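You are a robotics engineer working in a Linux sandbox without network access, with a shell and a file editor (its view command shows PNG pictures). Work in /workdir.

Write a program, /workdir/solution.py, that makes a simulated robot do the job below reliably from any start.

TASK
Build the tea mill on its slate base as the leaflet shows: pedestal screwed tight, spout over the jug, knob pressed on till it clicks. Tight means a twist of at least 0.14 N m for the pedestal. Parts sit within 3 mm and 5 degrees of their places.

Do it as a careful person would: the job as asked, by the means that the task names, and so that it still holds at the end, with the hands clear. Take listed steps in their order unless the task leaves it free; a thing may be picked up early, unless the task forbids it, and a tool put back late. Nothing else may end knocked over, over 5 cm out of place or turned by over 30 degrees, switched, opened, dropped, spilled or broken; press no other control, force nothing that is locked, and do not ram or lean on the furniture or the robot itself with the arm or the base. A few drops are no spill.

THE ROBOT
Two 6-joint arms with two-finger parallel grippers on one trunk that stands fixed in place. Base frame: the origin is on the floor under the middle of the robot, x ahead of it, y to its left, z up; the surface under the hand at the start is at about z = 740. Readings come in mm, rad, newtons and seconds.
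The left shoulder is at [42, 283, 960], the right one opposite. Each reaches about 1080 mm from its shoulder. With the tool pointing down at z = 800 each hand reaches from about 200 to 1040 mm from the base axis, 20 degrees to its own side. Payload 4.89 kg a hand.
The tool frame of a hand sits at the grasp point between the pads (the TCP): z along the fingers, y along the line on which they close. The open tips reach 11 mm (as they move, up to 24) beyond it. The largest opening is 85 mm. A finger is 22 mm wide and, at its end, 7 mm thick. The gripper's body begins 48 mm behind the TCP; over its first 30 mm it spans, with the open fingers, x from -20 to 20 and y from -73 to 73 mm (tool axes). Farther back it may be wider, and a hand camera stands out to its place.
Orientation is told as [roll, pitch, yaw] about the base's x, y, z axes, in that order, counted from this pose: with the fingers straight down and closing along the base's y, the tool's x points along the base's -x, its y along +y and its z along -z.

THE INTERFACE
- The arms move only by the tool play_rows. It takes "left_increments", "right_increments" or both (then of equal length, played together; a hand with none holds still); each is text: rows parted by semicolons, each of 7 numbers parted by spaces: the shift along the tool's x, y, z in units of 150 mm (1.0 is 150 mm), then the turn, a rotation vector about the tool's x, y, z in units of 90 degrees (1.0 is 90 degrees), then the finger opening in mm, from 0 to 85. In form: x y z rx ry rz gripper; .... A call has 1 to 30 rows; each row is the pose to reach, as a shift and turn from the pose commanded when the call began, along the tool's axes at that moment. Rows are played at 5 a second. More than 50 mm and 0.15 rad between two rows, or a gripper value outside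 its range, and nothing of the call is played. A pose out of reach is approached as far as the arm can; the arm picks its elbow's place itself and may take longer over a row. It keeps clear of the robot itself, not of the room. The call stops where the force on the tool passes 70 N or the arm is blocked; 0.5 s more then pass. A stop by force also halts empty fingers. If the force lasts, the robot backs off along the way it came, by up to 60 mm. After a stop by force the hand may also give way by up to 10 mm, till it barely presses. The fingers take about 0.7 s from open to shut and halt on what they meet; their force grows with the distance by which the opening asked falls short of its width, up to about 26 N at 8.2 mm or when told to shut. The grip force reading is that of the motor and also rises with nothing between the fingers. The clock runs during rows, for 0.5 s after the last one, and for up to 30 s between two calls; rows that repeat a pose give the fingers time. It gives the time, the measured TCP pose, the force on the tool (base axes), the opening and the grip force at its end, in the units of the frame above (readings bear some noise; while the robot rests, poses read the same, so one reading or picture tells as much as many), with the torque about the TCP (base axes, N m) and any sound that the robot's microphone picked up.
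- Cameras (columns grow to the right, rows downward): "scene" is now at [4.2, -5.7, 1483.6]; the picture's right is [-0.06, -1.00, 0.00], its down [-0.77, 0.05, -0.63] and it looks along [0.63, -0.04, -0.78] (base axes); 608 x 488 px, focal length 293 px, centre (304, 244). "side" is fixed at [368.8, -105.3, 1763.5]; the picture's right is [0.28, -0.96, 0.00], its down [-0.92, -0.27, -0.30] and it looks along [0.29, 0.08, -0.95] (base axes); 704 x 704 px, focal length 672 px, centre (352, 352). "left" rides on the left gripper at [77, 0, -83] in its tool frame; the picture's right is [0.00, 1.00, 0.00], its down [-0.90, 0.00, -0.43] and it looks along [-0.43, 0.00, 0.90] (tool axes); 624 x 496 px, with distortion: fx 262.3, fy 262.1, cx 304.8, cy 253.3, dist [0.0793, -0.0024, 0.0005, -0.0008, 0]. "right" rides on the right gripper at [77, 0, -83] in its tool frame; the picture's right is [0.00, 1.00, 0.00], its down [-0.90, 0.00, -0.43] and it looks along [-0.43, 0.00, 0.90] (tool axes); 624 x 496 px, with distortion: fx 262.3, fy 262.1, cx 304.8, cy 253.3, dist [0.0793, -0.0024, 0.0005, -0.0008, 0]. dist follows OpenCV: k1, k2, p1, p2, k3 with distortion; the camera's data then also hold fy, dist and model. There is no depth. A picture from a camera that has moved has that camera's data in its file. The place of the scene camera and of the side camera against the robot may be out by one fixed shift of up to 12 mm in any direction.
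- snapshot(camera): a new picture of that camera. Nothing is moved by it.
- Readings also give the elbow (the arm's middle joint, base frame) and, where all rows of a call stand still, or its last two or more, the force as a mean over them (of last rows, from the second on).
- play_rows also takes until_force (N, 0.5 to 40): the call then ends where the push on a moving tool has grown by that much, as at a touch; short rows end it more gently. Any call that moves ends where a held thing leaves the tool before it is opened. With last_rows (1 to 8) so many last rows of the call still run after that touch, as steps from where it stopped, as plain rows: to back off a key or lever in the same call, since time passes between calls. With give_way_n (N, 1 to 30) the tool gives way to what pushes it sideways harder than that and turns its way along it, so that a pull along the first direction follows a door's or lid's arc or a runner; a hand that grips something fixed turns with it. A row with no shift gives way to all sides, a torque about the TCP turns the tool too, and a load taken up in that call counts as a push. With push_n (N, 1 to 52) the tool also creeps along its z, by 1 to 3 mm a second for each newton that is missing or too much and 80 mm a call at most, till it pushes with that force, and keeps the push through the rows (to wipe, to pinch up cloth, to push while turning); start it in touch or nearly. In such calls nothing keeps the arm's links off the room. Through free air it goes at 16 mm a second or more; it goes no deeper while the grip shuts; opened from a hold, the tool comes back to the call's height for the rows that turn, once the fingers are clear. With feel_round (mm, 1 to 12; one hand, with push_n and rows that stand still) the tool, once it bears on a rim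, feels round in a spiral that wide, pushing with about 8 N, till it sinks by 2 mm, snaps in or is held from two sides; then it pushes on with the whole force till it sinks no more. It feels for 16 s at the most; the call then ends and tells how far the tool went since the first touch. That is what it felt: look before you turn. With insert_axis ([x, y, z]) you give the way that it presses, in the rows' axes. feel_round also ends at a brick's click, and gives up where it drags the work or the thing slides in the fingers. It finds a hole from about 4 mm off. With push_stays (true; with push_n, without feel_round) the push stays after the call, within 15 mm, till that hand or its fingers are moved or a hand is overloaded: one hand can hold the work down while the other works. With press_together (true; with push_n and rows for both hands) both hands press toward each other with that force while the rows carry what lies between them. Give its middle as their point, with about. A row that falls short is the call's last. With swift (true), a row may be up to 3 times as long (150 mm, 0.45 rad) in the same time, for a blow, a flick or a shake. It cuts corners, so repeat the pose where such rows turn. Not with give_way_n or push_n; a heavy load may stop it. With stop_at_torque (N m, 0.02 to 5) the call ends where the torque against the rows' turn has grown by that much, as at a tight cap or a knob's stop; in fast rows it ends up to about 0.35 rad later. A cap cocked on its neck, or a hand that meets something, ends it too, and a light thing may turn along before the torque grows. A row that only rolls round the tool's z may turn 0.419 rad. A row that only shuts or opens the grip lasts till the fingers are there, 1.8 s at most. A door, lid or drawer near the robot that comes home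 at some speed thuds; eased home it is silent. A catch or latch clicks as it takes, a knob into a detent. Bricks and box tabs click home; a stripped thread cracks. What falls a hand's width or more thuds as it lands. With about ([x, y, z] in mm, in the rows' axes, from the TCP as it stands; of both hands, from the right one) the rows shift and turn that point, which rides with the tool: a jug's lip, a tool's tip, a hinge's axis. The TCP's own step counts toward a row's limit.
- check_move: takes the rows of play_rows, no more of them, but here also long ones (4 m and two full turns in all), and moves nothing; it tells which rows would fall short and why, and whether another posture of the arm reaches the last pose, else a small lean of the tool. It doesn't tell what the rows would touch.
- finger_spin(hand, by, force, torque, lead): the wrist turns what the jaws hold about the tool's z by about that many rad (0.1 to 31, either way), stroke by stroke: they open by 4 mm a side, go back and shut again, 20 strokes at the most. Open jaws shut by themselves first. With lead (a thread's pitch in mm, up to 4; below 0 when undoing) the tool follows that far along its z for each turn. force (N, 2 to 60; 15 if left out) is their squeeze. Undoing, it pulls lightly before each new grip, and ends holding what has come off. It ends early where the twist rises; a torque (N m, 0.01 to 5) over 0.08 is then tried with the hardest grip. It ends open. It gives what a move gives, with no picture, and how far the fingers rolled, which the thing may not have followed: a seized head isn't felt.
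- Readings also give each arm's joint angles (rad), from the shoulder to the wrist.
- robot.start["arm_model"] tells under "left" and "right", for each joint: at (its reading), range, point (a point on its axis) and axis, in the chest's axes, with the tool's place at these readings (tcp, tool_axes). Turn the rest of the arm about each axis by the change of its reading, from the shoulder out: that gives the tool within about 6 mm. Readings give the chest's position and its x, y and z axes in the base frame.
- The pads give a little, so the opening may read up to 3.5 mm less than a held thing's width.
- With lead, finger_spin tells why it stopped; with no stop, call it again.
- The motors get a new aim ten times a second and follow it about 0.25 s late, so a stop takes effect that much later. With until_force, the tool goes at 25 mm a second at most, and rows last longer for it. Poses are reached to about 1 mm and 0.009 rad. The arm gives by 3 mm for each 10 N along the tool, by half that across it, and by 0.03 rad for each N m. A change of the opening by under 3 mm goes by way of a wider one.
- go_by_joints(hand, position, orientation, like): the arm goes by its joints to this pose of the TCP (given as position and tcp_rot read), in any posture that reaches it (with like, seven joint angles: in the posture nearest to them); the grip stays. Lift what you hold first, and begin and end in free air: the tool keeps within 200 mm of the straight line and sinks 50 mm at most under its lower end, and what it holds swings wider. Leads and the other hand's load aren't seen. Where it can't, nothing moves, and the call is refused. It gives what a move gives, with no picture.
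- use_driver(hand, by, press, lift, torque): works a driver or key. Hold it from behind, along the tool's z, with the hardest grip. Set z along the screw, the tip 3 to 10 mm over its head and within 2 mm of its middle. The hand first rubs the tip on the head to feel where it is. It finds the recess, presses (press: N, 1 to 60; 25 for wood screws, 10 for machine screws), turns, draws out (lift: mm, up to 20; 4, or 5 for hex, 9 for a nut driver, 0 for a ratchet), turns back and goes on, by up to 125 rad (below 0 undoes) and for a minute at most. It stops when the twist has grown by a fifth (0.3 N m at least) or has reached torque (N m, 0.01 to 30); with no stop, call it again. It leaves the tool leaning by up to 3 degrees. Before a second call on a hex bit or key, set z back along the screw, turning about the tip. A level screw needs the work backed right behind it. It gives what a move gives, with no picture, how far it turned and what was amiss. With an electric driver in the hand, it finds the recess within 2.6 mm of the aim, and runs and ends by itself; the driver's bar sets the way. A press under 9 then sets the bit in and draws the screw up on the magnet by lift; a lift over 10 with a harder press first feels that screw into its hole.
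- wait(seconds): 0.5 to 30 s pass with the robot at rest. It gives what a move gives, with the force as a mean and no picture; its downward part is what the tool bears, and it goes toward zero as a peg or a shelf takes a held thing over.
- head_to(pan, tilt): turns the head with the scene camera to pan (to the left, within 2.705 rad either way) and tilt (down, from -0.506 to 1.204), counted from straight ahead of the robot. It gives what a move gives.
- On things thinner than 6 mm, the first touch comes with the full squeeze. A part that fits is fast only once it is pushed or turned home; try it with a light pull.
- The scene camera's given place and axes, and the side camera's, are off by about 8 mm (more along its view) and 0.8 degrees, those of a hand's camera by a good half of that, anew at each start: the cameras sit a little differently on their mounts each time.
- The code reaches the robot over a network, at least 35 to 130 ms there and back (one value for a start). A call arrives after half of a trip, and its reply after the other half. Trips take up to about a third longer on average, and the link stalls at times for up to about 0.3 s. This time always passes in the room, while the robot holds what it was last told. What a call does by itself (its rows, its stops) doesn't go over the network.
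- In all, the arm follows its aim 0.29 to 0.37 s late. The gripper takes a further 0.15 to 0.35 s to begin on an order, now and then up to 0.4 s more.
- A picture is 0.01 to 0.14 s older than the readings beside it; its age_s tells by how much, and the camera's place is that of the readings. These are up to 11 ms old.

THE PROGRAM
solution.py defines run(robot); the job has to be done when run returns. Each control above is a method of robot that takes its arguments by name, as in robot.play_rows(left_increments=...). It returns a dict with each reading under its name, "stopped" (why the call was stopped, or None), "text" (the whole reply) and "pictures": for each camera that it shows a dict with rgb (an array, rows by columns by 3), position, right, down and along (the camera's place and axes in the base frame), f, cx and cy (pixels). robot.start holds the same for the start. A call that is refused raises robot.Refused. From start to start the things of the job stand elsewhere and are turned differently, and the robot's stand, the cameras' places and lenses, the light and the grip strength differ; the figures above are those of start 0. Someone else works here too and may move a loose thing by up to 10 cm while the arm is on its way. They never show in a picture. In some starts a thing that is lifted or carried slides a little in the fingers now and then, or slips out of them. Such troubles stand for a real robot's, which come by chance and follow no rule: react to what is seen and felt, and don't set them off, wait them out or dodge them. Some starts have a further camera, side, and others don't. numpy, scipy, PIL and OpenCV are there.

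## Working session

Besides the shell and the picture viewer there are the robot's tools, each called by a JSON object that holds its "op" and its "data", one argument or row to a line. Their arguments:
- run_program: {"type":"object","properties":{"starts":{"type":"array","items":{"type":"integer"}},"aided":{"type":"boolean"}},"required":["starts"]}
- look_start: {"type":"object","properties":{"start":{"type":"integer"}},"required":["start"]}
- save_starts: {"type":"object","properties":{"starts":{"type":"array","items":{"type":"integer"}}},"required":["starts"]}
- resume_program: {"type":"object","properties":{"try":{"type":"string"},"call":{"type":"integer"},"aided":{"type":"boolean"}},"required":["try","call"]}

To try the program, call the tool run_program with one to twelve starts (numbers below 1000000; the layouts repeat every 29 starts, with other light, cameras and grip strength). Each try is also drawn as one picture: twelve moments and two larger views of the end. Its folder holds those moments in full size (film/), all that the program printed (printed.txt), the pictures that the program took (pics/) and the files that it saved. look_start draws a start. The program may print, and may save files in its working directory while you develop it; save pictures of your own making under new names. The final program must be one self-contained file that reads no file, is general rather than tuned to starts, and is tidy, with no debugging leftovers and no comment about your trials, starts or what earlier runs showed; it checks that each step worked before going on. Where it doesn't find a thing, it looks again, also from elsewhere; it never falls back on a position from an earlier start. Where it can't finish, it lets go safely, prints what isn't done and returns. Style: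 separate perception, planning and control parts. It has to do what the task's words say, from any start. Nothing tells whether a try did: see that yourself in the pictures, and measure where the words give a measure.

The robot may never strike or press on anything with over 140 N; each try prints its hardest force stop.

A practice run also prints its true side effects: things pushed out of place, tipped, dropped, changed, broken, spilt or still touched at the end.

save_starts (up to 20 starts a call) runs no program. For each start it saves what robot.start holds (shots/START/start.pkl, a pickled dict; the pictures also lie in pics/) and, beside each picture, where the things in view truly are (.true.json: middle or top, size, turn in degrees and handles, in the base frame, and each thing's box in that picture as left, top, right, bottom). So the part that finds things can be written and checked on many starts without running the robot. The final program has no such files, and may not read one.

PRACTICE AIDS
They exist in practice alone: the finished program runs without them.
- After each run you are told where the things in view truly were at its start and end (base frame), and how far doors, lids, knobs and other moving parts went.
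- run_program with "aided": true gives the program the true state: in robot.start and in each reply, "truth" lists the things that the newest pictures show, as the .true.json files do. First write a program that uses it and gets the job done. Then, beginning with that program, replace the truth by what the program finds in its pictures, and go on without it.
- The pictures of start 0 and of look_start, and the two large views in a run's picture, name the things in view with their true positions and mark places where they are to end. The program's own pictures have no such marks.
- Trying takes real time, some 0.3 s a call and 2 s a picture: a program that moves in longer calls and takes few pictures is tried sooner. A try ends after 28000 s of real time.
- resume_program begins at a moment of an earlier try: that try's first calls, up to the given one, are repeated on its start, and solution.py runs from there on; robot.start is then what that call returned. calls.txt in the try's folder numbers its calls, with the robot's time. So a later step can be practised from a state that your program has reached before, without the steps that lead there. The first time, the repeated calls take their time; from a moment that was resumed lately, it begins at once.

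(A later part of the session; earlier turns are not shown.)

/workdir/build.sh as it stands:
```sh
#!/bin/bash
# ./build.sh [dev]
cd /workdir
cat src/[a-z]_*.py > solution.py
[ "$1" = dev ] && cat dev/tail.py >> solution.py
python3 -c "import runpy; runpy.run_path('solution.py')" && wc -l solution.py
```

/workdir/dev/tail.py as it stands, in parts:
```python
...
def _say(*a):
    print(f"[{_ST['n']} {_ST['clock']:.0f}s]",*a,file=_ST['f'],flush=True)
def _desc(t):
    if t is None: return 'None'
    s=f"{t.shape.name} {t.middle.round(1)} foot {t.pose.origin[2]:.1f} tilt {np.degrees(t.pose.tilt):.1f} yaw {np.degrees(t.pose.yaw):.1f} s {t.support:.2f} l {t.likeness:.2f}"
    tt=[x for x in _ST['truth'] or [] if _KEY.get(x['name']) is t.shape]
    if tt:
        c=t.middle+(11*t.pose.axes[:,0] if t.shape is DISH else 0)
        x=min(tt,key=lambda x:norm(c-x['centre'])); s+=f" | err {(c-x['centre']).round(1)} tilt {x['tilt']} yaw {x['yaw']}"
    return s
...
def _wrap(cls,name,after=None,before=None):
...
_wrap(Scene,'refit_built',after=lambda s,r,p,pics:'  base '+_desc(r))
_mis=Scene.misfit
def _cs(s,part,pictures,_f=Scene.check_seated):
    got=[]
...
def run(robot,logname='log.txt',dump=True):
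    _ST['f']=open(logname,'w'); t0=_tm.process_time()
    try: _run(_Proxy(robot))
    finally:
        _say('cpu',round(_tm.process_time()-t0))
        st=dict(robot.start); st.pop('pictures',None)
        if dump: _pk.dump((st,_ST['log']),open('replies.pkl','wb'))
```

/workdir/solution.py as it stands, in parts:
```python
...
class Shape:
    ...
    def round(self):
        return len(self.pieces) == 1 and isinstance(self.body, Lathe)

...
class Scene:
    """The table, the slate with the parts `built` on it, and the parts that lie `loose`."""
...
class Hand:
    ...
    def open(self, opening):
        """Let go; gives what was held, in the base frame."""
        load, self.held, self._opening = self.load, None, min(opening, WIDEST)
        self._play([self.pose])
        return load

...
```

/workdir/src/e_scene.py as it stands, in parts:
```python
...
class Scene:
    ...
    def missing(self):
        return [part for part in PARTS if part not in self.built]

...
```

```bash
cd /workdir && python3 - <<'EOF'
s=open('dev/tail.py').read()
s=s.replace("_mis=Scene.misfit\n","""_wrap(Scene,'search_above',after=lambda s,r,p,pics:f'  search_above {p.name}: '+_desc(s.loose.get(p)))
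_wrap(Scene,'recheck',after=lambda s,r,pics:f'  recheck missing {[p.name for p in s.missing()]}')
_wrap(Scene,'spout_error',after=lambda s,r,p,pics:f'  spout error {np.degrees(r):.1f} '+_desc(s.built.get(p)))
_wrap(Builder,'turn_spout',before=lambda s:'TURN SPOUT')
_wrap(Builder,'scan_table',before=lambda s:'SCAN')
_mis=Scene.misfit
""")
s=s.replace("_say('cpu',round(_tm.process_time()-t0))","_say('cpu',round(_tm.process_time()-t0),'MB',__import__('resource').getrusage(0).ru_maxrss//1024)")
open('dev/tail.py','w').write(s)
EOF
./build.sh dev && cat dev/R.py; python3 -m pyflakes solution.py 2>&1 | head; free -m
```

```text
2229 solution.py
"replay of recorded runs"
from S import *
import os
class Refused(Exception): pass
class End(BaseException): pass
class Fake:
    Refused=Refused
    def __init__(s,d,stop=None):
        s.d=d; s.start,s.log=pickle.load(open(d+'/replies.pkl','rb')); s.n=0; s.stop=stop
        fs=sorted((f for f in glob.glob(d+'/pics/*.png') if not os.path.basename(f).startswith('000_')),key=lambda f:int(os.path.basename(f).split('_')[0]))
        s.files=dict(zip([n for n,l in enumerate(s.log,1) if l[0]=='snapshot'],fs))
    def reply(s,n):
        name,k,r=s.log[n-1]
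        if isinstance(r,tuple): raise Refused(r[1])
        r=dict(r); r['pictures']={c:dict(p,rgb=cv2.imread(s.files[n])[...,::-1].copy()) for c,p in r['pictures'].items()}
        return r
    def __getattr__(s,name):
        def call(**k):
            if s.n==s.stop or s.n>=len(s.log): raise End
            s.n+=1
            assert s.log[s.n-1][0]==name,(s.n,name,s.log[s.n-1][0])
            return s.reply(s.n)
        return call
def rundir(s,r='*'): return sorted(glob.glob(f'/workdir/runs/{r}_start{s}/replies.pkl'))[-1][:-12]
def pictures_of(d,cams,ns=None):
    "pictures by call number"
    f=Fake(d); out={}; last={h:f.start for h in cams}
    for n,(name,k,r) in enumerate(f.log,1):
        if isinstance(r,tuple): continue
        if name=='snapshot':
            h=k['camera']
            if ns is None or n in ns:
                q=last[h]; a=q[h+'_tcp_rot']
                out[n]=Picture(f.reply(n)['pictures'][h],cams[h],Pose(np.array(q[h+'_position'],float),tool_axes(a[2],a[1],a[0])),q[h+'_finger_gap']); out[n].truth=r.get('truth')
        else:
            for h in cams: last[h]=r
    return out
_OBJ={k:v for k,v in globals().items() if isinstance(v,Shape)}; _OBJ.update({'part'+p.name:p for p in PARTS})
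_ID={id(v):k for k,v in _OBJ.items()}
class _P(pickle.Pickler):
    def persistent_id(s,o): return _ID.get(id(o))
class _U(pickle.Unpickler):
    def persistent_load(s,k): return _OBJ[k]
def save(o,f): _P(open(f,'wb')).dump(o)
def load(f): return _U(open(f,'rb')).load()
PART={p.name:p for p in PARTS}
def surveyed(d,search=False,fresh=False):
    "scene and cameras after the first survey of a run"
    f='/workdir/tmp/sv_'+os.path.basename(d)+'.pkl'
    if os.path.exists(f) and not fresh: return load(f)
    cams={'left':Camera(),'right':Camera()}; P=list(pictures_of(d,cams,range(52)).values()); sv=P[:12]
    for c in cams.values(): c.balance([p for p in sv if p.camera is c])
    sc=Scene(); sc.lay_out(sv); S=[(sc.slate,sv)]
    for v in (P[12:16],P[16:20]): S.append((find_slate(SLATE,v,square(sc.slate.middle,260),740.),v))
    sc.calibrate(list(cams.values()),S,sv); sc.map_table(sv)
    if search: sc.search(PARTS,sv)
    save((sc,cams),f); return sc,cams
python3.13: No module named pyflakes
               total        used        free      shared  buff/cache   available
Mem:            3987         411        3552          13         265        3575
Swap:              0           0           0
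```

{"op": "run_program", "data": {
  "starts": [59,61,65,20,60,67],
  "aided": true
}}

```text
start 59: the program ran to its end; ended at 891 s after 343 calls; force stops 0; side effects: none; picture: runs/015_start59/film.png
truly, at the start (base frame, mm): slate base middle [535.0, -180.0, 756.0], turned -90.0 degrees; spout dish middle [752.0, -549.0, 755.0], turned -150.0 degrees; blue seal ring middle [361.0, 10.0, 744.0], turned -11.0 degrees; valve core middle [675.0, -88.0, 753.0], turned 84.0 degrees; brewing pot middle [792.0, 185.0, 769.0], turned 89.0 degrees; steel strainer middle [364.0, -199.0, 755.0], turned -50.0 degrees; brewing pot lid middle [553.0, 218.0, 751.0], turned 171.0 degrees; serving jug middle [348.0, -305.0, 768.0], turned 150.0 degrees; sipping cup middle [520.0, -403.0, 766.0], turned 103.0 degrees; sipping cup middle [678.0, -209.0, 758.0], turned -92.0 degrees; pedestal middle [470.0, 134.0, 780.0], turned 90.0 degrees; wooden knob middle [608.0, -561.0, 750.0], turned -105.0 degrees; mill parts board middle [584.0, 65.0, 750.0], turned -90.0 degrees; mill ware board middle [580.0, -430.0, 744.0], turned -90.0 degrees; tea mill leaflet middle [828.0, -83.0, 873.0], turned -90.0 degrees
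truly, at the end (base frame, mm): slate base middle [535.0, -180.0, 756.0], turned -90.0 degrees; spout dish middle [547.0, -116.0, 832.0], turned -89.0 degrees; blue seal ring middle [547.0, -104.0, 833.0], turned -29.0 degrees; valve core middle [547.0, -105.0, 849.0], turned 82.0 degrees; brewing pot middle [547.0, -105.0, 866.0], turned 58.0 degrees; steel strainer middle [547.0, -105.0, 889.0], turned -51.0 degrees; brewing pot lid middle [547.0, -106.0, 909.0], turned 140.0 degrees; serving jug middle [547.0, -182.0, 784.0], turned 135.0 degrees; sipping cup middle [573.0, -268.0, 774.0], turned 133.0 degrees; sipping cup middle [498.0, -268.0, 774.0], turned 178.0 degrees; pedestal middle [547.0, -105.0, 792.0], turned 83.0 degrees; wooden knob middle [547.0, -106.0, 922.0], turned -61.0 degrees
The tea mill is built.

start 61: the program ran to its end; ended at 901 s after 359 calls; force stops 0; side effects: none; picture: runs/015_start61/film.png
truly, at the start (base frame, mm): slate base middle [535.0, -80.0, 756.0], turned -90.0 degrees; spout dish middle [329.0, -328.0, 755.0], turned -58.0 degrees; blue seal ring middle [694.0, 199.0, 752.0], turned 79.0 degrees; valve core middle [422.0, -33.0, 753.0], turned 72.0 degrees; brewing pot middle [345.0, 195.0, 769.0], turned -109.0 degrees; steel strainer middle [595.0, 134.0, 763.0], turned 3.0 degrees; brewing pot lid middle [553.0, 284.0, 755.0], turned 6.0 degrees; serving jug middle [662.0, -197.0, 768.0], turned -89.0 degrees; sipping cup middle [736.0, -396.0, 758.0], turned 101.0 degrees; sipping cup middle [606.0, -287.0, 766.0], turned -176.0 degrees; pedestal middle [518.0, 193.0, 780.0], turned 64.0 degrees; wooden knob middle [360.0, -181.0, 750.0], turned 76.0 degrees; mill parts board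 middle [580.0, 170.0, 750.0], turned -90.0 degrees; mill ware board middle [541.0, -344.0, 744.0], turned -89.0 degrees; tea mill leaflet middle [861.0, -37.0, 873.0], turned -89.0 degrees
truly, at the end (base frame, mm): slate base middle [535.0, -80.0, 756.0], turned -90.0 degrees; spout dish middle [547.0, -16.0, 832.0], turned -92.0 degrees; blue seal ring middle [547.0, -6.0, 833.0], turned 63.0 degrees; valve core middle [549.0, -6.0, 849.0], turned 88.0 degrees; brewing pot middle [548.0, -6.0, 866.0], turned -124.0 degrees; steel strainer middle [547.0, -5.0, 889.0], turned -13.0 degrees; brewing pot lid middle [547.0, -4.0, 909.0], turned -24.0 degrees; serving jug middle [548.0, -82.0, 784.0], turned -74.0 degrees; sipping cup middle [573.0, -168.0, 774.0], turned 130.0 degrees; sipping cup middle [497.0, -168.0, 774.0], turned 139.0 degrees; pedestal middle [547.0, -5.0, 792.0], turned 71.0 degrees; wooden knob middle [547.0, -4.0, 922.0], turned 91.0 degrees
The tea mill is built.

start 65: the program ran to its end; ended at 1084 s after 422 calls; force stops 0; side effects: none; picture: runs/015_start65/film.png
truly, at the start (base frame, mm): slate base middle [506.0, 96.0, 756.0], turned -168.0 degrees; spout dish middle [602.0, -96.0, 763.0], turned 168.0 degrees; blue seal ring middle [353.0, 404.0, 744.0], turned 16.0 degrees; valve core middle [411.0, 378.0, 753.0], turned 66.0 degrees; brewing pot middle [558.0, 329.0, 777.0], turned 103.0 degrees; steel strainer middle [647.0, 381.0, 763.0], turned -165.0 degrees; brewing pot lid middle [551.0, 448.0, 751.0], turned -51.0 degrees; serving jug middle [587.0, -305.0, 766.0], turned -179.0 degrees; sipping cup middle [721.0, -336.0, 758.0], turned -128.0 degrees; sipping cup middle [496.0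, -143.0, 766.0], turned 15.0 degrees; pedestal middle [770.0, 386.0, 772.0], turned 121.0 degrees; wooden knob middle [336.0, -181.0, 750.0], turned 65.0 degrees; mill ware board middle [580.0, -151.0, 744.0], turned -85.0 degrees; mill parts board middle [580.0, 320.0, 750.0], turned -90.0 degrees; tea mill leaflet middle [860.0, 17.0, 873.0], turned -86.0 degrees
truly, at the end (base frame, mm): slate base middle [506.0, 96.0, 756.0], turned -168.0 degrees; spout dish middle [570.0, 98.0, 832.0], turned -167.0 degrees; blue seal ring middle [581.0, 101.0, 833.0], turned -14.0 degrees; valve core middle [581.0, 100.0, 849.0], turned -143.0 degrees; brewing pot middle [580.0, 100.0, 866.0], turned 72.0 degrees; steel strainer middle [580.0, 101.0, 889.0], turned 166.0 degrees; brewing pot lid middle [580.0, 101.0, 909.0], turned -98.0 degrees; serving jug middle [505.0, 84.0, 784.0], turned 105.0 degrees; sipping cup middle [427.0, 42.0, 774.0], turned -83.0 degrees; sipping cup middle [412.0, 115.0, 774.0], turned -30.0 degrees; pedestal middle [582.0, 100.0, 792.0], turned 97.0 degrees; wooden knob middle [580.0, 101.0, 922.0], turned 79.0 degrees
valve core: the hand can't put it on its seat
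lid: the fingers didn't shut on it
lid: it isn't where it was
lid: it slipped out of the fingers
The tea mill is built.

start 20: the program ran to its end; ended at 887 s after 354 calls; force stops 0; side effects: none; picture: runs/015_start20/film.png
truly, at the start (base frame, mm): slate base middle [544.0, 50.0, 756.0], turned 25.0 degrees; spout dish middle [307.0, -125.0, 755.0], turned -24.0 degrees; blue seal ring middle [280.0, 285.0, 744.0], turned 134.0 degrees; valve core middle [445.0, 429.0, 753.0], turned -41.0 degrees; brewing pot middle [786.0, 428.0, 769.0], turned -5.0 degrees; steel strainer middle [659.0, 324.0, 763.0], turned -169.0 degrees; brewing pot lid middle [515.0, 461.0, 751.0], turned 110.0 degrees; serving jug middle [501.0, -291.0, 772.0], turned -156.0 degrees; sipping cup middle [760.0, -186.0, 758.0], turned 86.0 degrees; sipping cup middle [705.0, -320.0, 758.0], turned 167.0 degrees; pedestal middle [506.0, 285.0, 780.0], turned -161.0 degrees; wooden knob middle [648.0, -183.0, 758.0], turned 122.0 degrees; mill ware board middle [580.0, -180.0, 744.0], turned -90.0 degrees; mill parts board middle [583.0, 297.0, 750.0], turned -93.0 degrees; tea mill leaflet middle [823.0, 118.0, 873.0], turned -89.0 degrees
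truly, at the end (base frame, mm): slate base middle [544.0, 50.0, 756.0], turned 25.0 degrees; spout dish middle [481.0, 33.0, 832.0], turned 24.0 degrees; blue seal ring middle [472.0, 28.0, 833.0], turned 104.0 degrees; valve core middle [471.0, 30.0, 849.0], turned -86.0 degrees; brewing pot middle [470.0, 28.0, 866.0], turned -51.0 degrees; steel strainer middle [471.0, 28.0, 889.0], turned 161.0 degrees; brewing pot lid middle [472.0, 27.0, 909.0], turned 50.0 degrees; serving jug middle [541.0, 61.0, 784.0], turned -50.0 degrees; sipping cup middle [640.0, 53.0, 774.0], turned -172.0 degrees; sipping cup middle [607.0, 120.0, 774.0], turned -129.0 degrees; pedestal middle [471.0, 29.0, 792.0], turned -115.0 degrees; wooden knob middle [472.0, 27.0, 922.0], turned 137.0 degrees
pedestal: it slipped out of the fingers
The tea mill is built.

start 60: the program ran to its end; ended at 887 s after 349 calls; force stops 0; side effects: none; picture: runs/015_start60/film.png
truly, at the start (base frame, mm): slate base middle [598.0, 92.0, 756.0], turned -179.0 degrees; spout dish middle [504.0, -167.0, 762.0], turned -78.0 degrees; blue seal ring middle [380.0, 388.0, 744.0], turned -7.0 degrees; valve core middle [784.0, 385.0, 753.0], turned -78.0 degrees; brewing pot middle [630.0, 270.0, 777.0], turned -90.0 degrees; steel strainer middle [710.0, 270.0, 763.0], turned -90.0 degrees; brewing pot lid middle [633.0, 430.0, 756.0], turned 21.0 degrees; serving jug middle [816.0, -269.0, 768.0], turned -61.0 degrees; sipping cup middle [728.0, -231.0, 766.0], turned 86.0 degrees; sipping cup middle [604.0, -344.0, 758.0], turned 30.0 degrees; pedestal middle [491.0, 285.0, 776.0], turned 59.0 degrees; wooden knob middle [504.0, -53.0, 750.0], turned -131.0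 degrees; mill parts board middle [630.0, 320.0, 750.0], turned -90.0 degrees; mill ware board middle [630.0, -180.0, 744.0], turned -90.0 degrees; tea mill leaflet middle [892.0, 79.0, 873.0], turned -83.0 degrees
truly, at the end (base frame, mm): slate base middle [598.0, 92.0, 756.0], turned -178.0 degrees; spout dish middle [662.0, 82.0, 832.0], turned -177.0 degrees; blue seal ring middle [674.0, 82.0, 833.0], turned -24.0 degrees; valve core middle [673.0, 83.0, 849.0], turned -108.0 degrees; brewing pot middle [673.0, 83.0, 866.0], turned -105.0 degrees; steel strainer middle [672.0, 84.0, 889.0], turned -105.0 degrees; brewing pot lid middle [672.0, 85.0, 909.0], turned -24.0 degrees; serving jug middle [596.0, 80.0, 784.0], turned -31.0 degrees; sipping cup middle [509.0, 128.0, 774.0], turned 76.0 degrees; sipping cup middle [511.0, 53.0, 774.0], turned 45.0 degrees; pedestal middle [673.0, 82.0, 792.0], turned 45.0 degrees; wooden knob middle [672.0, 85.0, 922.0], turned -131.0 degrees
cup 2: it isn't where it was
The tea mill is built.

start 67: the program ran to its end; ended at 930 s after 379 calls; force stops 0; side effects: none; picture: runs/015_start67/film.png
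truly, at the start (base frame, mm): slate base middle [484.0, 76.0, 756.0], turned -33.0 degrees; spout dish middle [437.0, -128.0, 755.0], turned 6.0 degrees; blue seal ring middle [850.0, 298.0, 744.0], turned 61.0 degrees; valve core middle [666.0, 127.0, 753.0], turned 68.0 degrees; brewing pot middle [424.0, 369.0, 769.0], turned -32.0 degrees; steel strainer middle [534.0, 502.0, 755.0], turned -17.0 degrees; brewing pot lid middle [646.0, 266.0, 759.0], turned 75.0 degrees; serving jug middle [630.0, -118.0, 776.0], turned 139.0 degrees; sipping cup middle [726.0, -11.0, 758.0], turned 42.0 degrees; sipping cup middle [645.0, -234.0, 766.0], turned -79.0 degrees; pedestal middle [729.0, 316.0, 780.0], turned 150.0 degrees; wooden knob middle [643.0, -321.0, 750.0], turned 26.0 degrees; mill ware board middle [630.0, -180.0, 744.0], turned -90.0 degrees; mill parts board middle [630.0, 320.0, 750.0], turned -90.0 degrees; tea mill leaflet middle [891.0, -18.0, 873.0], turned -89.0 degrees
truly, at the end (base frame, mm): slate base middle [484.0, 76.0, 756.0], turned -33.0 degrees; spout dish middle [436.0, 121.0, 832.0], turned -32.0 degrees; blue seal ring middle [427.0, 127.0, 833.0], turned 46.0 degrees; valve core middle [427.0, 127.0, 849.0], turned 53.0 degrees; brewing pot middle [426.0, 127.0, 866.0], turned -78.0 degrees; steel strainer middle [426.0, 126.0, 889.0], turned -62.0 degrees; brewing pot lid middle [426.0, 127.0, 909.0], turned 61.0 degrees; serving jug middle [493.0, 84.0, 784.0], turned 168.0 degrees; sipping cup middle [577.0, 59.0, 774.0], turned 43.0 degrees; sipping cup middle [538.0, -2.0, 774.0], turned -64.0 degrees; pedestal middle [427.0, 127.0, 792.0], turned 141.0 degrees; wooden knob middle [426.0, 127.0, 922.0], turned 72.0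 degrees
cup 1: the fingers met something on the way to it
lid: the fingers can't get at it
The tea mill is built.
```

```bash
cd /workdir && for s in 59 61 65 20 60 67; do echo "== $s"; grep -E "CHECK|PRINT|cpu|spout error|TURN|LOSE|SCAN|LOOK|search_above" runs/015_start$s/log.txt | cut -c1-200; done
```

```text
== 59
[0 0s] SCAN
[72 296s]   CHECK True [0.41 0.63 0.18] pedestal [ 547.1 -104.9  792.8] foot 760.8 tilt 0.2 yaw -90.0 s 0.81 l 0.95 | err [0.1 0.1 0.8] tilt 0 yaw 83.0
[100 347s]   CHECK True [0.8  1.14 0.03] jug [ 547.2 -182.3  785.2] foot 757.3 tilt 0.0 yaw -15.1 s 0.94 l 0.92 | err [ 0.2 -0.3  1.2] tilt 0 yaw 135.0
[122 396s]   CHECK True [1.27 0.43 0.72] cup [ 572.8 -268.1  774.5] foot 756.6 tilt 0.7 yaw 29.9 s 0.89 l 0.91 | err [-0.2 -0.1  0.5] tilt 0 yaw 133.0
[143 443s]   CHECK True [0.59 0.19 1.05] cup [ 498.2 -268.   774.3] foot 756.3 tilt 1.1 yaw -89.7 s 0.85 l 0.86 | err [0.2 0.  0.3] tilt 0 yaw 178.0
[167 495s]   CHECK True [0.81 0.35 0.26] spout dish [ 547.6 -104.5  831.9] foot 816.5 tilt 0.3 yaw -89.8 s 0.72 l 0.96 | err [-0.3  0.5 -0.1] tilt 0 yaw -88.0
[187 541s]   CHECK True [ 0.62 -0.12  1.96] seal ring [ 547.6 -104.2  833. ] foot 829.0 tilt 2.0 yaw -15.3 s 0.85 l 0.97 | err [-0.4 -0.2  0. ] tilt 0 yaw -28.0
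[210 591s]   CHECK True [ 0.59 -1.1   0.47] valve core [ 547.5 -104.3  848. ] foot 835.0 tilt 0.5 yaw -0.5 s 0.83 l 0.92 | err [-0.5 -0.3 -1. ] tilt 0 yaw 83.0
[234 651s]   CHECK True [0.11 0.17 0.2 ] pot [ 547.3 -104.6  866.1] foot 837.3 tilt 0.2 yaw -29.7 s 0.79 l 0.95 | err [0.3 0.4 0.1] tilt 0 yaw 59.0
[259 701s]   CHECK True [0.74 0.21 0.71] strainer [ 547.1 -105.4  888.8] foot 873.4 tilt 0.7 yaw 0.1 s 0.86 l 0.79 | err [ 0.1 -0.4 -0.2] tilt 0 yaw -50.0
[287 759s]   CHECK True [0.31 0.39 0.78] lid [ 547.  -105.6  909.5] foot 898.5 tilt 0.8 yaw -30.0 s 0.76 l 0.99 | err [0.  0.4 0.5] tilt 0 yaw 141.0
[315 816s]   CHECK True [0.95 1.39 0.39] knob [ 547.1 -106.4  923.5] foot 913.5 tilt 0.4 yaw 45.5 s 0.82 l 0.68 | err [ 0.1 -0.4  1.5] tilt 0 yaw -60.0
[322 836s]   spout error 3.1 spout dish [ 547.5 -104.5  831.6] foot 816.1 tilt 0.0 yaw -86.8 s 0.70 l 0.87 | err [ 0.1  0.5 -0.4] tilt 0 yaw -88.0
[322 836s] TURN SPOUT
[341 880s]   spout error 2.2 spout dish [ 547.2 -104.3  831.6] foot 816.1 tilt 0.0 yaw -87.8 s 0.67 l 0.84 | err [ 0.6  0.7 -0.4] tilt 0 yaw -89.0
[341 880s] PRINT The tea mill is built.
[343 892s] cpu 272 MB 325
== 61
[0 0s] SCAN
[71 302s]   CHECK True [0.33 0.1  0.16] pedestal [547.2  -5.  792.5] foot 760.5 tilt 0.2 yaw -90.0 s 0.79 l 0.98 | err [ 0.2 -0.   0.5] tilt 0 yaw 71.0
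[104 361s]   CHECK True [0.98 0.65 0.15] jug [548.1 -82.4 785.1] foot 757.1 tilt 0.2 yaw 15.1 s 0.86 l 0.91 | err [ 0.1 -0.4  1.1] tilt 0 yaw -74.0
[130 412s]   CHECK True [1.41 0.27 0.86] cup [ 573.  -167.6  774.7] foot 756.7 tilt 0.9 yaw 30.1 s 0.77 l 0.91 | err [0.  0.4 0.7] tilt 0 yaw 130.0
[159 464s]   CHECK True [0.4  0.61 0.47] cup [ 498.  -168.5  775. ] foot 757.1 tilt 0.5 yaw -44.4 s 0.82 l 0.89 | err [ 1.  -0.5  1. ] tilt 0 yaw 139.0
[185 528s]   CHECK True [0.59 0.48 0.31] spout dish [547.2  -5.4 832.4] foot 816.9 tilt 0.3 yaw -90.1 s 0.70 l 0.96 | err [ 0.2 -0.4  0.3] tilt 0 yaw -92.0
[207 576s]   CHECK True [ 0.71 -0.59  1.79] seal ring [547.2  -6.2 832.9] foot 828.9 tilt 1.8 yaw -15.0 s 0.83 l 0.97 | err [ 0.2 -0.2 -0.1] tilt 0 yaw 64.0
[233 636s]   CHECK True [ 1.22 -0.9   1.13] valve core [549.   -5.9 848.6] foot 835.6 tilt 1.1 yaw 15.4 s 0.82 l 0.90 | err [ 0.   0.1 -0.4] tilt 0 yaw 88.0
[260 687s]   CHECK True [ 1.26 -0.22  0.81] pot [548.6  -5.7 866. ] foot 837.2 tilt 0.8 yaw -14.7 s 0.80 l 0.93 | err [0.6 0.3 0. ] tilt 0 yaw -124.0
[283 737s]   CHECK True [ 1.09 -0.31  1.28] strainer [547.2  -6.1 888.5] foot 873.1 tilt 1.3 yaw -15.1 s 0.81 l 0.80 | err [ 0.2 -0.1 -0.5] tilt 0 yaw -13.0
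[308 787s]   CHECK True [0.83 0.22 1.16] lid [547.8  -4.9 909.7] foot 898.7 tilt 1.2 yaw -28.9 s 0.83 l 0.98 | err [-0.2  0.1  0.7] tilt 0 yaw -24.0
[349 865s]   CHECK True [1.76 1.07 0.29] knob [546.9  -3.9 923.5] foot 913.5 tilt 0.3 yaw 15.1 s 0.80 l 0.68 | err [-0.1  0.1  1.5] tilt 0 yaw 91.0
[357 888s]   spout error 0.4 spout dish [547.9  -5.2 831.9] foot 816.5 tilt 0.0 yaw -89.9 s 0.62 l 0.86 | err [ 0.9 -0.2 -0.1] tilt 0 yaw -92.0
[357 888s] PRINT The tea mill is built.
[359 901s] cpu 294 MB 339
== 65
[0 0s] SCAN
[94 351s]   CHECK True [0.25 0.24 0.07] pedestal [581.7  99.4 791.9] foot 759.9 tilt 0.1 yaw -168.4 s 0.78 l 0.96 | err [-0.3 -0.6 -0.1] tilt 0 yaw 97.0
[122 403s]   CHECK True [0.4  0.67 0.21] jug [505.2  83.8 784.3] foot 756.3 tilt 0.2 yaw -22.0 s 0.89 l 0.90 | err [ 0.2 -0.2  0.3] tilt 0 yaw 105.0
[151 454s]   CHECK True [0.67 0.8  0.45] cup [427.1  42.4 774.4] foot 756.5 tilt 0.5 yaw 45.1 s 0.85 l 0.83 | err [0.1 0.4 0.4] tilt 0 yaw -83.0
[176 502s]   CHECK True [0.24 0.85 0.39] cup [412.3 114.5 774.5] foot 756.5 tilt 0.4 yaw -44.8 s 0.85 l 0.88 | err [ 0.3 -0.5  0.5] tilt 0 yaw -30.0
[198 551s]   CHECK True [0.37 0.62 0.25] spout dish [581.3  99.8 831.7] foot 816.3 tilt 0.3 yaw -168.3 s 0.69 l 0.77 | err [ 0.5  0.6 -0.3] tilt 0 yaw -167.0
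[219 597s]   CHECK True [ 0.95 -0.03  2.3 ] seal ring [581.2 100.6 832.6] foot 828.6 tilt 2.3 yaw -29.6 s 0.74 l 0.97 | err [ 0.2 -0.4 -0.4] tilt 0 yaw -14.0
[233 633s] PRINT valve core: the hand can't put it on its seat
[270 721s]   CHECK True [0.42 0.1  0.9 ] valve core [581.3  99.8 848.8] foot 835.8 tilt 0.9 yaw 153.9 s 0.78 l 0.94 | err [ 0.3 -0.2 -0.2] tilt 0 yaw -143.0
[297 771s]   CHECK True [1.6  0.29 0.55] pot [580.1 100.3 865.8] foot 837.0 tilt 0.5 yaw -29.9 s 0.73 l 0.93 | err [ 0.1  0.3 -0.2] tilt 0 yaw 72.0
[319 817s]   CHECK True [0.43 0.3  0.04] strainer [580.5  99.9 888.4] foot 873.0 tilt 0.0 yaw -30.1 s 0.75 l 0.84 | err [ 0.5 -0.1 -0.6] tilt 0 yaw 165.0
[330 843s] PRINT lid: the fingers didn't shut on it
[332 849s]   LOSE lid [551.07 447.98 750.66]
[332 849s] PRINT lid: it isn't where it was
[332 849s] LOOK ROUND lid
[357 912s]   LOSE lid [581.1 102.2 954.2]
[359 915s] PRINT lid: it slipped out of the fingers
[359 915s] LOOK ROUND lid
[369 940s]   search_above lid: lid [570.4 110.7 914.6] foot 903.6 tilt 0.0 yaw 0.0 s 0.72 l 0.91 | err [ 0.4 -0.3 -0.4] tilt 0 yaw -99.0
[391 1008s]   CHECK True [ 0.35 -0.06  0.33] lid [580.7 100.5 908.6] foot 897.6 tilt 0.3 yaw 0.0 s 0.75 l 0.98 | err [-0.3 -0.5 -0.4] tilt 0 yaw -98.0
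[414 1055s]   CHECK True [0.94 1.6  0.61] knob [580.8 100.9 923.3] foot 913.3 tilt 0.6 yaw 14.7 s 0.80 l 0.73 | err [ 0.8 -0.1  1.3] tilt 0 yaw 79.0
[421 1075s]   spout error 0.1 spout dish [581.4 100.1 831.1] foot 815.7 tilt 0.0 yaw -168.2 s 0.61 l 0.91 | err [ 0.6 -0.2 -0.9] tilt 0 yaw -167.0
[421 1075s] PRINT The tea mill is built.
[422 1084s] cpu 472 MB 326
== 20
[0 0s] SCAN
[55 153s]   LOSE pedestal [496.7 205.8 892.8]
[57 157s] PRINT pedestal: it slipped out of the fingers
[57 157s] LOOK ROUND pedestal
[103 370s]   CHECK True [0.45 0.92 0.01] pedestal [470.9  28.3 792.9] foot 760.9 tilt 0.0 yaw 25.1 s 0.81 l 0.94 | err [-0.1 -0.7  0.9] tilt 0 yaw -115.0
[132 424s]   CHECK True [0.17 0.47 0.09] jug [541.5  61.1 784.5] foot 756.5 tilt 0.1 yaw 105.1 s 0.94 l 0.91 | err [0.5 0.1 0.5] tilt 0 yaw -50.0
[153 468s]   CHECK True [0.96 0.35 0.62] cup [607.  119.1 774.3] foot 756.4 tilt 0.6 yaw 60.0 s 0.85 l 0.88 | err [-0.  -0.9  0.3] tilt 0 yaw -129.0
[178 517s]   CHECK True [1.4  0.2  0.74] cup [640.2  52.9 774.2] foot 756.2 tilt 0.7 yaw 105.1 s 0.87 l 0.91 | err [ 0.2 -0.1  0.2] tilt 0 yaw -172.0
[199 558s]   CHECK True [0.48 0.38 0.69] spout dish [470.5  28.9 831.9] foot 816.4 tilt 0.7 yaw 25.2 s 0.70 l 0.97 | err [-0.5 -0.4 -0.2] tilt 0 yaw 24.0
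[224 610s]   CHECK True [ 0.65 -0.21  1.36] seal ring [471.5  28.4 832.8] foot 828.8 tilt 1.4 yaw -30.1 s 0.82 l 0.98 | err [-0.5 -0.6 -0.2] tilt 0 yaw 104.0
[244 656s]   CHECK True [ 1.57 -0.02  0.61] valve core [471.2  29.9 849. ] foot 836.0 tilt 0.6 yaw -45.1 s 0.77 l 0.90 | err [ 0.2 -0.1  0. ] tilt 0 yaw -86.0
[269 704s]   CHECK True [0.47 0.42 0.13] pot [470.3  27.6 866.3] foot 837.5 tilt 0.1 yaw -45.1 s 0.80 l 0.94 | err [ 0.3 -0.4  0.3] tilt 0 yaw -51.0
[292 750s]   CHECK True [0.56 0.71 1.03] strainer [470.9  27.2 889.2] foot 873.8 tilt 1.0 yaw -30.2 s 0.79 l 0.80 | err [-0.1 -0.8  0.2] tilt 0 yaw 161.0
[318 797s]   CHECK True [1.07 0.77 0.26] lid [471.1  26.4 909.8] foot 898.8 tilt 0.3 yaw -60.0 s 0.76 l 0.92 | err [ 0.1 -0.6  0.8] tilt 0 yaw 50.0
[345 855s]   CHECK True [0.98 1.32 0.57] knob [472.   26.9 923.4] foot 913.4 tilt 0.6 yaw 15.0 s 0.81 l 0.60 | err [-0.  -0.1  1.4] tilt 0 yaw 137.0
[353 878s]   spout error 0.1 spout dish [470.4  28.  831.5] foot 816.0 tilt 0.0 yaw 25.3 s 0.71 l 0.83 | err [-0.6 -0.3 -0.5] tilt 0 yaw 24.0
[353 878s] PRINT The tea mill is built.
[354 887s] cpu 313 MB 339
== 60
[0 0s] SCAN
[73 305s]   CHECK True [0.12 0.72 0.14] pedestal [673.3  82.6 792.6] foot 760.6 tilt 0.1 yaw -178.7 s 0.79 l 0.98 | err [0.3 0.6 0.6] tilt 0 yaw 45.0
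[102 360s]   CHECK True [1.76 1.2  0.18] jug [596.4  79.6 785. ] foot 757.0 tilt 0.2 yaw 29.7 s 0.89 l 0.93 | err [ 0.4 -0.4  1. ] tilt 0 yaw -31.0
[129 411s]   CHECK True [0.1  1.07 0.26] cup [511.   53.2 774.9] foot 756.9 tilt 0.3 yaw 14.6 s 0.91 l 0.91 | err [-0.   0.2  0.9] tilt 0 yaw 45.0
[133 421s]   LOSE cup 2 [ 728.   -230.88  765.79]
[133 421s] PRINT cup 2: it isn't where it was
[133 421s] LOOK ROUND cup 2
[170 501s]   CHECK True [1.28 0.74 0.45] cup [509.2 128.2 774.5] foot 756.6 tilt 0.5 yaw -14.9 s 0.90 l 0.94 | err [0.2 0.2 0.5] tilt 0 yaw 76.0
[196 550s]   CHECK True [0.54 0.83 0.68] spout dish [672.9  82.2 832.1] foot 816.7 tilt 0.7 yaw -178.9 s 0.70 l 0.97 | err [-0.1  1.   0. ] tilt 0 yaw -178.0
[229 614s]   CHECK True [ 0.77 -0.27  2.4 ] seal ring [673.5  81.8 832.6] foot 828.6 tilt 2.4 yaw -29.8 s 0.77 l 0.96 | err [ 0.5 -0.2 -0.4] tilt 0 yaw -24.0
[251 660s]   CHECK True [ 0.59 -0.63  0.98] valve core [673.9  82.7 848.2] foot 835.2 tilt 1.0 yaw -30.1 s 0.83 l 0.93 | err [ 0.9 -0.3 -0.8] tilt 0 yaw -108.0
[273 707s]   CHECK True [1.17 0.31 1.03] pot [674.   83.6 866. ] foot 837.2 tilt 1.0 yaw -14.9 s 0.77 l 0.93 | err [-0.   0.6 -0. ] tilt 0 yaw -105.0
[295 754s]   CHECK True [0.96 0.09 0.74] strainer [672.9  82.7 888.3] foot 872.9 tilt 0.7 yaw -15.3 s 0.83 l 0.81 | err [ 0.9 -0.3 -0.7] tilt 0 yaw -105.0
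[317 802s]   CHECK True [ 0.75 -0.28  0.49] lid [673.5  83.2 908.6] foot 897.6 tilt 0.5 yaw -43.7 s 0.80 l 0.99 | err [-0.5  0.2 -0.4] tilt 0 yaw -24.0
[341 856s]   CHECK True [1.94 1.39 0.23] knob [672.4  84.7 923.2] foot 913.2 tilt 0.2 yaw 0.0 s 0.82 l 0.74 | err [ 0.4 -0.3  1.2] tilt 0 yaw -131.0
[348 876s]   spout error 0.5 spout dish [673.7  82.7 831.3] foot 815.9 tilt 0.0 yaw -178.7 s 0.66 l 0.90 | err [ 0.7  0.5 -0.7] tilt 0 yaw -177.0
[348 876s] PRINT The tea mill is built.
[349 887s] cpu 291 MB 326
== 67
[0 0s] SCAN
[82 312s]   CHECK True [0.4  0.08 0.28] pedestal [426.8 126.2 791.7] foot 759.7 tilt 0.3 yaw -33.1 s 0.81 l 0.97 | err [-0.2 -0.8 -0.3] tilt 0 yaw 141.0
[115 369s]   CHECK True [0.45 0.79 0.09] jug [492.5  83.4 784.3] foot 756.4 tilt 0.1 yaw 30.0 s 0.95 l 0.91 | err [-0.5 -0.6  0.3] tilt 0 yaw 168.0
[123 391s] PRINT cup 1: the fingers met something on the way to it
[157 451s]   CHECK True [0.98 0.95 0.23] cup [576.3  58.8 774.5] foot 756.5 tilt 0.2 yaw -0.0 s 0.91 l 0.87 | err [-0.7 -0.2  0.5] tilt 0 yaw 43.0
[186 505s]   CHECK True [1.37 0.65 0.11] cup [537.5  -1.9 774.2] foot 756.3 tilt 0.1 yaw 15.0 s 0.83 l 0.91 | err [-0.5  0.1  0.2] tilt 0 yaw -64.0
[210 553s]   CHECK True [0.58 0.82 0.37] spout dish [427.2 126.3 831.9] foot 816.4 tilt 0.1 yaw -32.6 s 0.69 l 0.94 | err [-0.6 -0.6 -0.1] tilt 0 yaw -31.0
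[238 614s]   CHECK True [0.22 0.51 1.83] seal ring [427.5 126.2 833.1] foot 829.1 tilt 1.8 yaw -15.2 s 0.82 l 0.96 | err [-0.5 -0.8  0.1] tilt 0 yaw 46.0
[267 668s]   CHECK True [ 0.72 -0.46  0.78] valve core [428.2 126.8 848.1] foot 835.1 tilt 0.8 yaw -14.8 s 0.82 l 0.90 | err [ 0.2 -0.2 -0.9] tilt 0 yaw 53.0
[290 716s]   CHECK True [1.12 0.15 0.37] pot [426.5 127.  865.5] foot 836.7 tilt 0.4 yaw -44.7 s 0.84 l 0.96 | err [ 0.5 -0.  -0.5] tilt 0 yaw -78.0
[313 766s]   CHECK True [0.84 0.3  0.35] strainer [425.8 125.9 888.3] foot 872.9 tilt 0.4 yaw -45.2 s 0.80 l 0.79 | err [-0.2 -0.1 -0.7] tilt 0 yaw -62.0
[316 782s] PRINT lid: the fingers can't get at it
[340 838s]   CHECK True [1.63 0.3  0.9 ] lid [425.1 126.4 908.9] foot 897.9 tilt 0.9 yaw -15.1 s 0.84 l 0.92 | err [ 0.1 -0.6 -0.1] tilt 0 yaw 61.0
[369 895s]   CHECK True [0.64 1.33 0.22] knob [425.7 126.9 922.9] foot 912.9 tilt 0.2 yaw 45.1 s 0.85 l 0.65 | err [-0.3 -0.1  0.9] tilt 0 yaw 72.0
[377 917s]   spout error 0.4 spout dish [426.3 126.9 831.1] foot 815.6 tilt 0.0 yaw -33.2 s 0.70 l 0.81 | err [-0.5 -0.1 -0.9] tilt 0 yaw -32.0
[377 917s] PRINT The tea mill is built.
[379 930s] cpu 301 MB 326
```

```bash
cd /workdir && for s in 60 61 20 59; do echo "== $s"; awk '/HANDLE knob/{f=1} f' runs/015_start$s/log.txt | cut -c1-230 | head -24; done
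```

```text
== 60
[317 802s] HANDLE knob
[320 818s]   refit True knob [505.1 -53.8 749.8] foot 739.8 tilt 0.0 yaw 0.0 s 0.79 l 0.79 | err [ 1.1 -0.8 -0.2] tilt 0 yaw -131.0
[322 823s]   refit True knob [505.2 -53.9 749.8] foot 739.8 tilt 0.0 yaw 0.0 s 0.83 l 0.82 | err [ 1.2 -0.9 -0.2] tilt 0 yaw -131.0
[329 834s]   held by right cost 0.55 gap 20.0 at [ 0.36  0.   27.66] axis [-0. -0. -1.]
[332 840s]   in hand [ 0.13  0.48 -0.  ] dtilt 0.0 gap 20.0 knob [674.5  83.4 952.5] foot 942.5 tilt 0.1 yaw 0.0 s 0.74 l 0.89 | err [ 0.5 -0.6 -0.5] tilt 0 yaw -131.0
[332 840s]   slate True [597.99  92.83 739.85] -178.18
[332 840s]   base lid [674.   83.1 908.9] foot 897.9 tilt 0.0 yaw -43.6 s 0.75 l 0.98 | err [ 0.   0.1 -0.1] tilt 0 yaw -24.0
[335 845s]   aimed [673.32  82.61 939.51] off [ 0.38 -0.11 10.79]
[336 847s]     play_rows {'until_force': 4.0} stopped in row 5 (right hand): the force on the tool changed by as much as was asked; the commanded pose now l ['heard: snap'] [672.3, 83.0, 939.8] F [0.2, -0.3, 0.9] gap 20.0
[336 847s]   FASTEN foot off [-0.81  0.37  0.3 ]
[341 856s]   slate True [597.75  92.75 739.85] -178.19
[341 856s]   CHECK True [1.94 1.39 0.23] knob [672.4  84.7 923.2] foot 913.2 tilt 0.2 yaw 0.0 s 0.82 l 0.74 | err [ 0.4 -0.3  1.2] tilt 0 yaw -131.0
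[348 876s]   slate True [597.78  92.88 739.85] -178.20
[348 876s]   base jug [596.4  79.9 783.8] foot 755.8 tilt 0.0 yaw 30.1 s 0.87 l 0.84 | err [ 0.4 -0.1 -0.2] tilt 0 yaw -31.0
[348 876s]   base cup [510.7  53.3 773.8] foot 755.8 tilt 0.0 yaw 14.9 s 0.85 l 0.88 | err [-0.3  0.3 -0.2] tilt 0 yaw 45.0
[348 876s]   base cup [509.1 128.2 773.8] foot 755.8 tilt 0.0 yaw -14.7 s 0.89 l 0.89 | err [ 0.1  0.2 -0.2] tilt 0 yaw 76.0
[348 876s]   recheck missing []
[348 876s]   base spout dish [673.7  82.7 831.3] foot 815.9 tilt 0.0 yaw -178.7 s 0.66 l 0.90 | err [ 0.7  0.5 -0.7] tilt 0 yaw -177.0
[348 876s]   spout error 0.5 spout dish [673.7  82.7 831.3] foot 815.9 tilt 0.0 yaw -178.7 s 0.66 l 0.90 | err [ 0.7  0.5 -0.7] tilt 0 yaw -177.0
[348 876s] PRINT The tea mill is built.
[349 887s] cpu 291 MB 326
== 61
[308 787s] HANDLE knob
[311 802s]   refit True knob [ 359.9 -182.2  748.4] foot 738.4 tilt 0.0 yaw 0.1 s 0.75 l 0.80 | err [-0.1 -1.2 -1.6] tilt 0 yaw 76.0
[313 806s]   refit True knob [ 359.9 -181.5  750.4] foot 740.4 tilt 0.0 yaw 0.1 s 0.77 l 0.81 | err [-0.1 -0.5  0.4] tilt 0 yaw 76.0
[321 818s]   held by right cost 0.53 gap 20.1 at [-0.56  0.   27.65] axis [ 0. -0. -1.]
[324 824s]   in hand [-1.84  0.38  2.95] dtilt 0.8 gap 20.1 knob [548.3  -6.9 951.8] foot 941.8 tilt 0.7 yaw 15.1 s 0.76 l 0.76 | err [ 1.3 -2.9 -2.2] tilt 0 yaw 91.0
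[324 824s]   slate True [535.47 -80.72 740.45] -90.32
[324 824s]   base lid [548.1  -5.4 909.5] foot 898.5 tilt 0.0 yaw -28.8 s 0.67 l 0.98 | err [ 0.1 -0.4  0.5] tilt 0 yaw -24.0
[325 828s]   aimed [546.88  -3.08 943.03] off [ 0.32 -0.22 10.37]
[326 830s]     play_rows {'until_force': 4.0} stopped in row 5 (right hand): the force on the tool changed by as much as was asked; the commanded pose now l [] [547.6, -3.4, 946.9] F [0.7, 0.3, 0.5] gap 20.1
[329 833s]   in hand [ 0.03  0.14 -0.  ] dtilt 0.0 gap 20.1 knob [547.7  -5.8 952.8] foot 942.8 tilt 0.3 yaw 15.1 s 0.75 l 0.77 | err [ 0.7 -1.8 -2.2] tilt 1 yaw 91.0
[329 833s]   slate True [535.46 -80.03 740.45] -90.21
[329 833s]   base lid [548.   -4.3 909.5] foot 898.5 tilt 0.0 yaw -28.7 s 0.60 l 0.98 | err [ 0.  -0.3  0.5] tilt 0 yaw -24.0
[334 840s]   aimed [546.67  -2.23 943.03] off [ 0.63  0.13 10.67]
[335 842s]     play_rows {'until_force': 4.0} stopped in row 4 (right hand): the force on the tool changed by as much as was asked; the commanded pose now l [] [546.5, -2.2, 948.3] F [0.2, -0.3, 1.4] gap 20.1
[338 845s]   in hand [ 0.01 -0.01 -0.  ] dtilt 0.0 gap 20.1 knob [547.6  -4.2 952.2] foot 942.2 tilt 0.3 yaw 15.1 s 0.73 l 0.75 | err [ 0.6 -2.2 -2.8] tilt 0 yaw 91.0
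[338 845s]   slate True [535.26 -80.29 740.45] -90.27
[338 845s]   base lid [547.9  -4.4 909.5] foot 898.5 tilt 0.0 yaw -28.7 s 0.69 l 0.98 | err [-0.1 -0.4  0.5] tilt 0 yaw -24.0
[342 852s]   aimed [546.55  -2.43 943.03] off [-0.25  0.03 10.67]
[343 853s]     play_rows {'until_force': 4.0} stopped in row 4 (right hand): the force on the tool changed by as much as was asked; the commanded pose now l [] [546.6, -2.4, 948.1] F [0.1, 0.2, 0.2] gap 20.1
[344 856s]     play_rows {'push_n': 8, 'feel_round': 3} stopped in row 4 (right hand): it sank and bears again, or is held from two sides; the commanded pose is now t ['the right tool went since the first touch: [-0.2, 0.1, -7.3]'
[344 856s]   FASTEN foot off [-0.06 -0.1  -2.63]
[349 865s]   slate True [535.61 -80.7  740.45] -90.14
[349 865s]   CHECK True [1.76 1.07 0.29] knob [546.9  -3.9 923.5] foot 913.5 tilt 0.3 yaw 15.1 s 0.80 l 0.68 | err [-0.1  0.1  1.5] tilt 0 yaw 91.0
[357 888s]   slate True [535.36 -80.5  740.45] -90.29
== 20
[318 797s] HANDLE knob
[322 815s]   refit True knob [ 647.5 -183.1  758. ] foot 748.0 tilt 0.0 yaw -0.0 s 0.81 l 0.65 | err [-0.5 -0.1  0. ] tilt 0 yaw 122.0
[324 820s]   refit True knob [ 647.3 -183.   758. ] foot 748.0 tilt 0.0 yaw -0.0 s 0.84 l 0.69 | err [-0.7  0.   0. ] tilt 0 yaw 122.0
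[331 831s]   held by right cost 0.67 gap 20.0 at [ 0.11 -0.   27.87] axis [-0.  0. -1.]
[334 837s]   in hand [-0.09 -0.19  0.  ] dtilt 0.0 gap 20.0 knob [470.5  26.7 950.5] foot 940.5 tilt 0.1 yaw 15.0 s 0.79 l 0.69 | err [-0.5 -0.3 -0.5] tilt 0 yaw 137.0
[334 837s]   slate True [543.84  48.61 740.04] 25.37
[334 837s]   base lid [471.4  26.3 909. ] foot 898.0 tilt 0.0 yaw -59.9 s 0.77 l 0.81 | err [ 0.4 -0.7  0. ] tilt 0 yaw 50.0
[338 843s]   aimed [471.3   26.66 939.92] off [-0.4  -0.06 11.48]
[339 845s]     play_rows {'until_force': 4.0} stopped in row 6 (right hand): the force on the tool changed by as much as was asked; the commanded pose now l ['heard: snap'] [471.6, 26.9, 940.0] F [0.4, 0.2, 0.3] gap 20.0
[339 845s]   FASTEN foot off [0.35 0.19 0.08]
[345 855s]   slate True [543.63  48.89 740.04] 25.41
[345 855s]   CHECK True [0.98 1.32 0.57] knob [472.   26.9 923.4] foot 913.4 tilt 0.6 yaw 15.0 s 0.81 l 0.60 | err [-0.  -0.1  1.4] tilt 0 yaw 137.0
[353 878s]   slate True [543.66  48.44 740.04] 25.34
[353 878s]   base jug [541.4  60.8 784. ] foot 756.0 tilt 0.0 yaw 105.2 s 0.89 l 0.84 | err [ 0.4 -0.2 -0. ] tilt 0 yaw -50.0
[353 878s]   base cup [607.  118.9 774. ] foot 756.0 tilt 0.0 yaw 60.0 s 0.89 l 0.89 | err [-0.  -1.1 -0. ] tilt 0 yaw -129.0
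[353 878s]   base cup [640.3  52.1 774. ] foot 756.0 tilt 0.0 yaw 105.1 s 0.90 l 0.90 | err [ 0.3 -0.9 -0. ] tilt 0 yaw -172.0
[353 878s]   recheck missing []
[353 878s]   base spout dish [470.4  28.  831.5] foot 816.0 tilt 0.0 yaw 25.3 s 0.70 l 0.83 | err [-0.6 -0.3 -0.5] tilt 0 yaw 24.0
[353 878s]   spout error 0.1 spout dish [470.4  28.  831.5] foot 816.0 tilt 0.0 yaw 25.3 s 0.71 l 0.83 | err [-0.6 -0.3 -0.5] tilt 0 yaw 24.0
[353 878s] PRINT The tea mill is built.
[354 887s] cpu 313 MB 339
== 59
[287 759s] HANDLE knob
[290 772s]   refit True knob [ 609.  -561.2  750.1] foot 740.1 tilt 0.0 yaw 0.3 s 0.82 l 0.71 | err [ 1.  -0.2  0.1] tilt 0 yaw -105.0
[292 776s]   refit True knob [ 608.6 -561.1  750.1] foot 740.1 tilt 0.0 yaw 0.3 s 0.79 l 0.71 | err [ 0.6 -0.1  0.1] tilt 0 yaw -105.0
[299 787s]   held by right cost 0.55 gap 19.9 at [ 0.03 -0.   27.36] axis [-0.  0. -1.]
[302 794s]   in hand [-0.56  0.16  0.  ] dtilt 0.0 gap 19.9 knob [ 543.2 -104.3  950.8] foot 940.8 tilt 0.3 yaw 45.6 s 0.74 l 0.62 | err [-0.8  0.7 -0.2] tilt 0 yaw -60.0
[302 794s]   slate True [ 535.32 -179.72  740.14] -89.93
[302 794s]   base lid [ 547.2 -105.4  909.1] foot 898.1 tilt 0.0 yaw -30.0 s 0.76 l 0.95 | err [0.2 0.6 0.1] tilt 0 yaw 141.0
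[304 798s]   in hand [ 0.   -0.06  0.  ] dtilt 0.0 gap 19.9 knob [ 547.8 -104.9  953.1] foot 943.1 tilt 0.2 yaw 45.5 s 0.79 l 0.64 | err [-0.2  0.1  0.1] tilt 0 yaw -60.0
[304 798s]   slate True [ 534.98 -179.99  740.14] -89.94
[304 798s]   base lid [ 546.9 -105.7  909.1] foot 898.1 tilt 0.0 yaw -30.0 s 0.78 l 0.95 | err [-0.1  0.3  0.1] tilt 0 yaw 141.0
[309 805s]   aimed [ 547.33 -105.65  939.51] off [ 0.27 -0.35 10.79]
[310 806s]     play_rows {'until_force': 4.0} stopped in row 5 (right hand): the force on the tool changed by as much as was asked; the commanded pose now l ['heard: snap'] [547.1, -105.5, 939.6] F [0.7, -0.2, 1.4] gap 19.9
[310 806s]   FASTEN foot off [-0.23 -0.03  0.09]
[315 816s]   slate True [ 535.17 -180.15  740.14] -89.93
[315 816s]   CHECK True [0.95 1.39 0.39] knob [ 547.1 -106.4  923.5] foot 913.5 tilt 0.4 yaw 45.5 s 0.82 l 0.68 | err [ 0.1 -0.4  1.5] tilt 0 yaw -60.0
[322 836s]   slate True [ 535.04 -180.05  740.14] -89.94
[322 836s]   base jug [ 547.4 -182.3  784.1] foot 756.1 tilt 0.0 yaw -14.9 s 0.88 l 0.81 | err [ 0.4 -0.3  0.1] tilt 0 yaw 135.0
[322 836s]   base cup [ 572.9 -268.2  774.1] foot 756.1 tilt 0.0 yaw 29.9 s 0.91 l 0.90 | err [-0.1 -0.2  0.1] tilt 0 yaw 133.0
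[322 836s]   base cup [ 498.3 -268.6  774.1] foot 756.1 tilt 0.0 yaw -89.6 s 0.88 l 0.91 | err [ 0.3 -0.6  0.1] tilt 0 yaw 178.0
[322 836s]   recheck missing []
[322 836s]   base spout dish [ 547.5 -104.5  831.6] foot 816.1 tilt 0.0 yaw -89.6 s 0.68 l 0.88 | err [-0.5  0.5 -0.4] tilt 0 yaw -88.0
[322 836s]   spout error 3.1 spout dish [ 547.5 -104.5  831.6] foot 816.1 tilt 0.0 yaw -86.8 s 0.70 l 0.87 | err [ 0.1  0.5 -0.4] tilt 0 yaw -88.0
[322 836s] TURN SPOUT
[341 880s]   slate True [ 535.01 -179.95  740.14] -90.01
```

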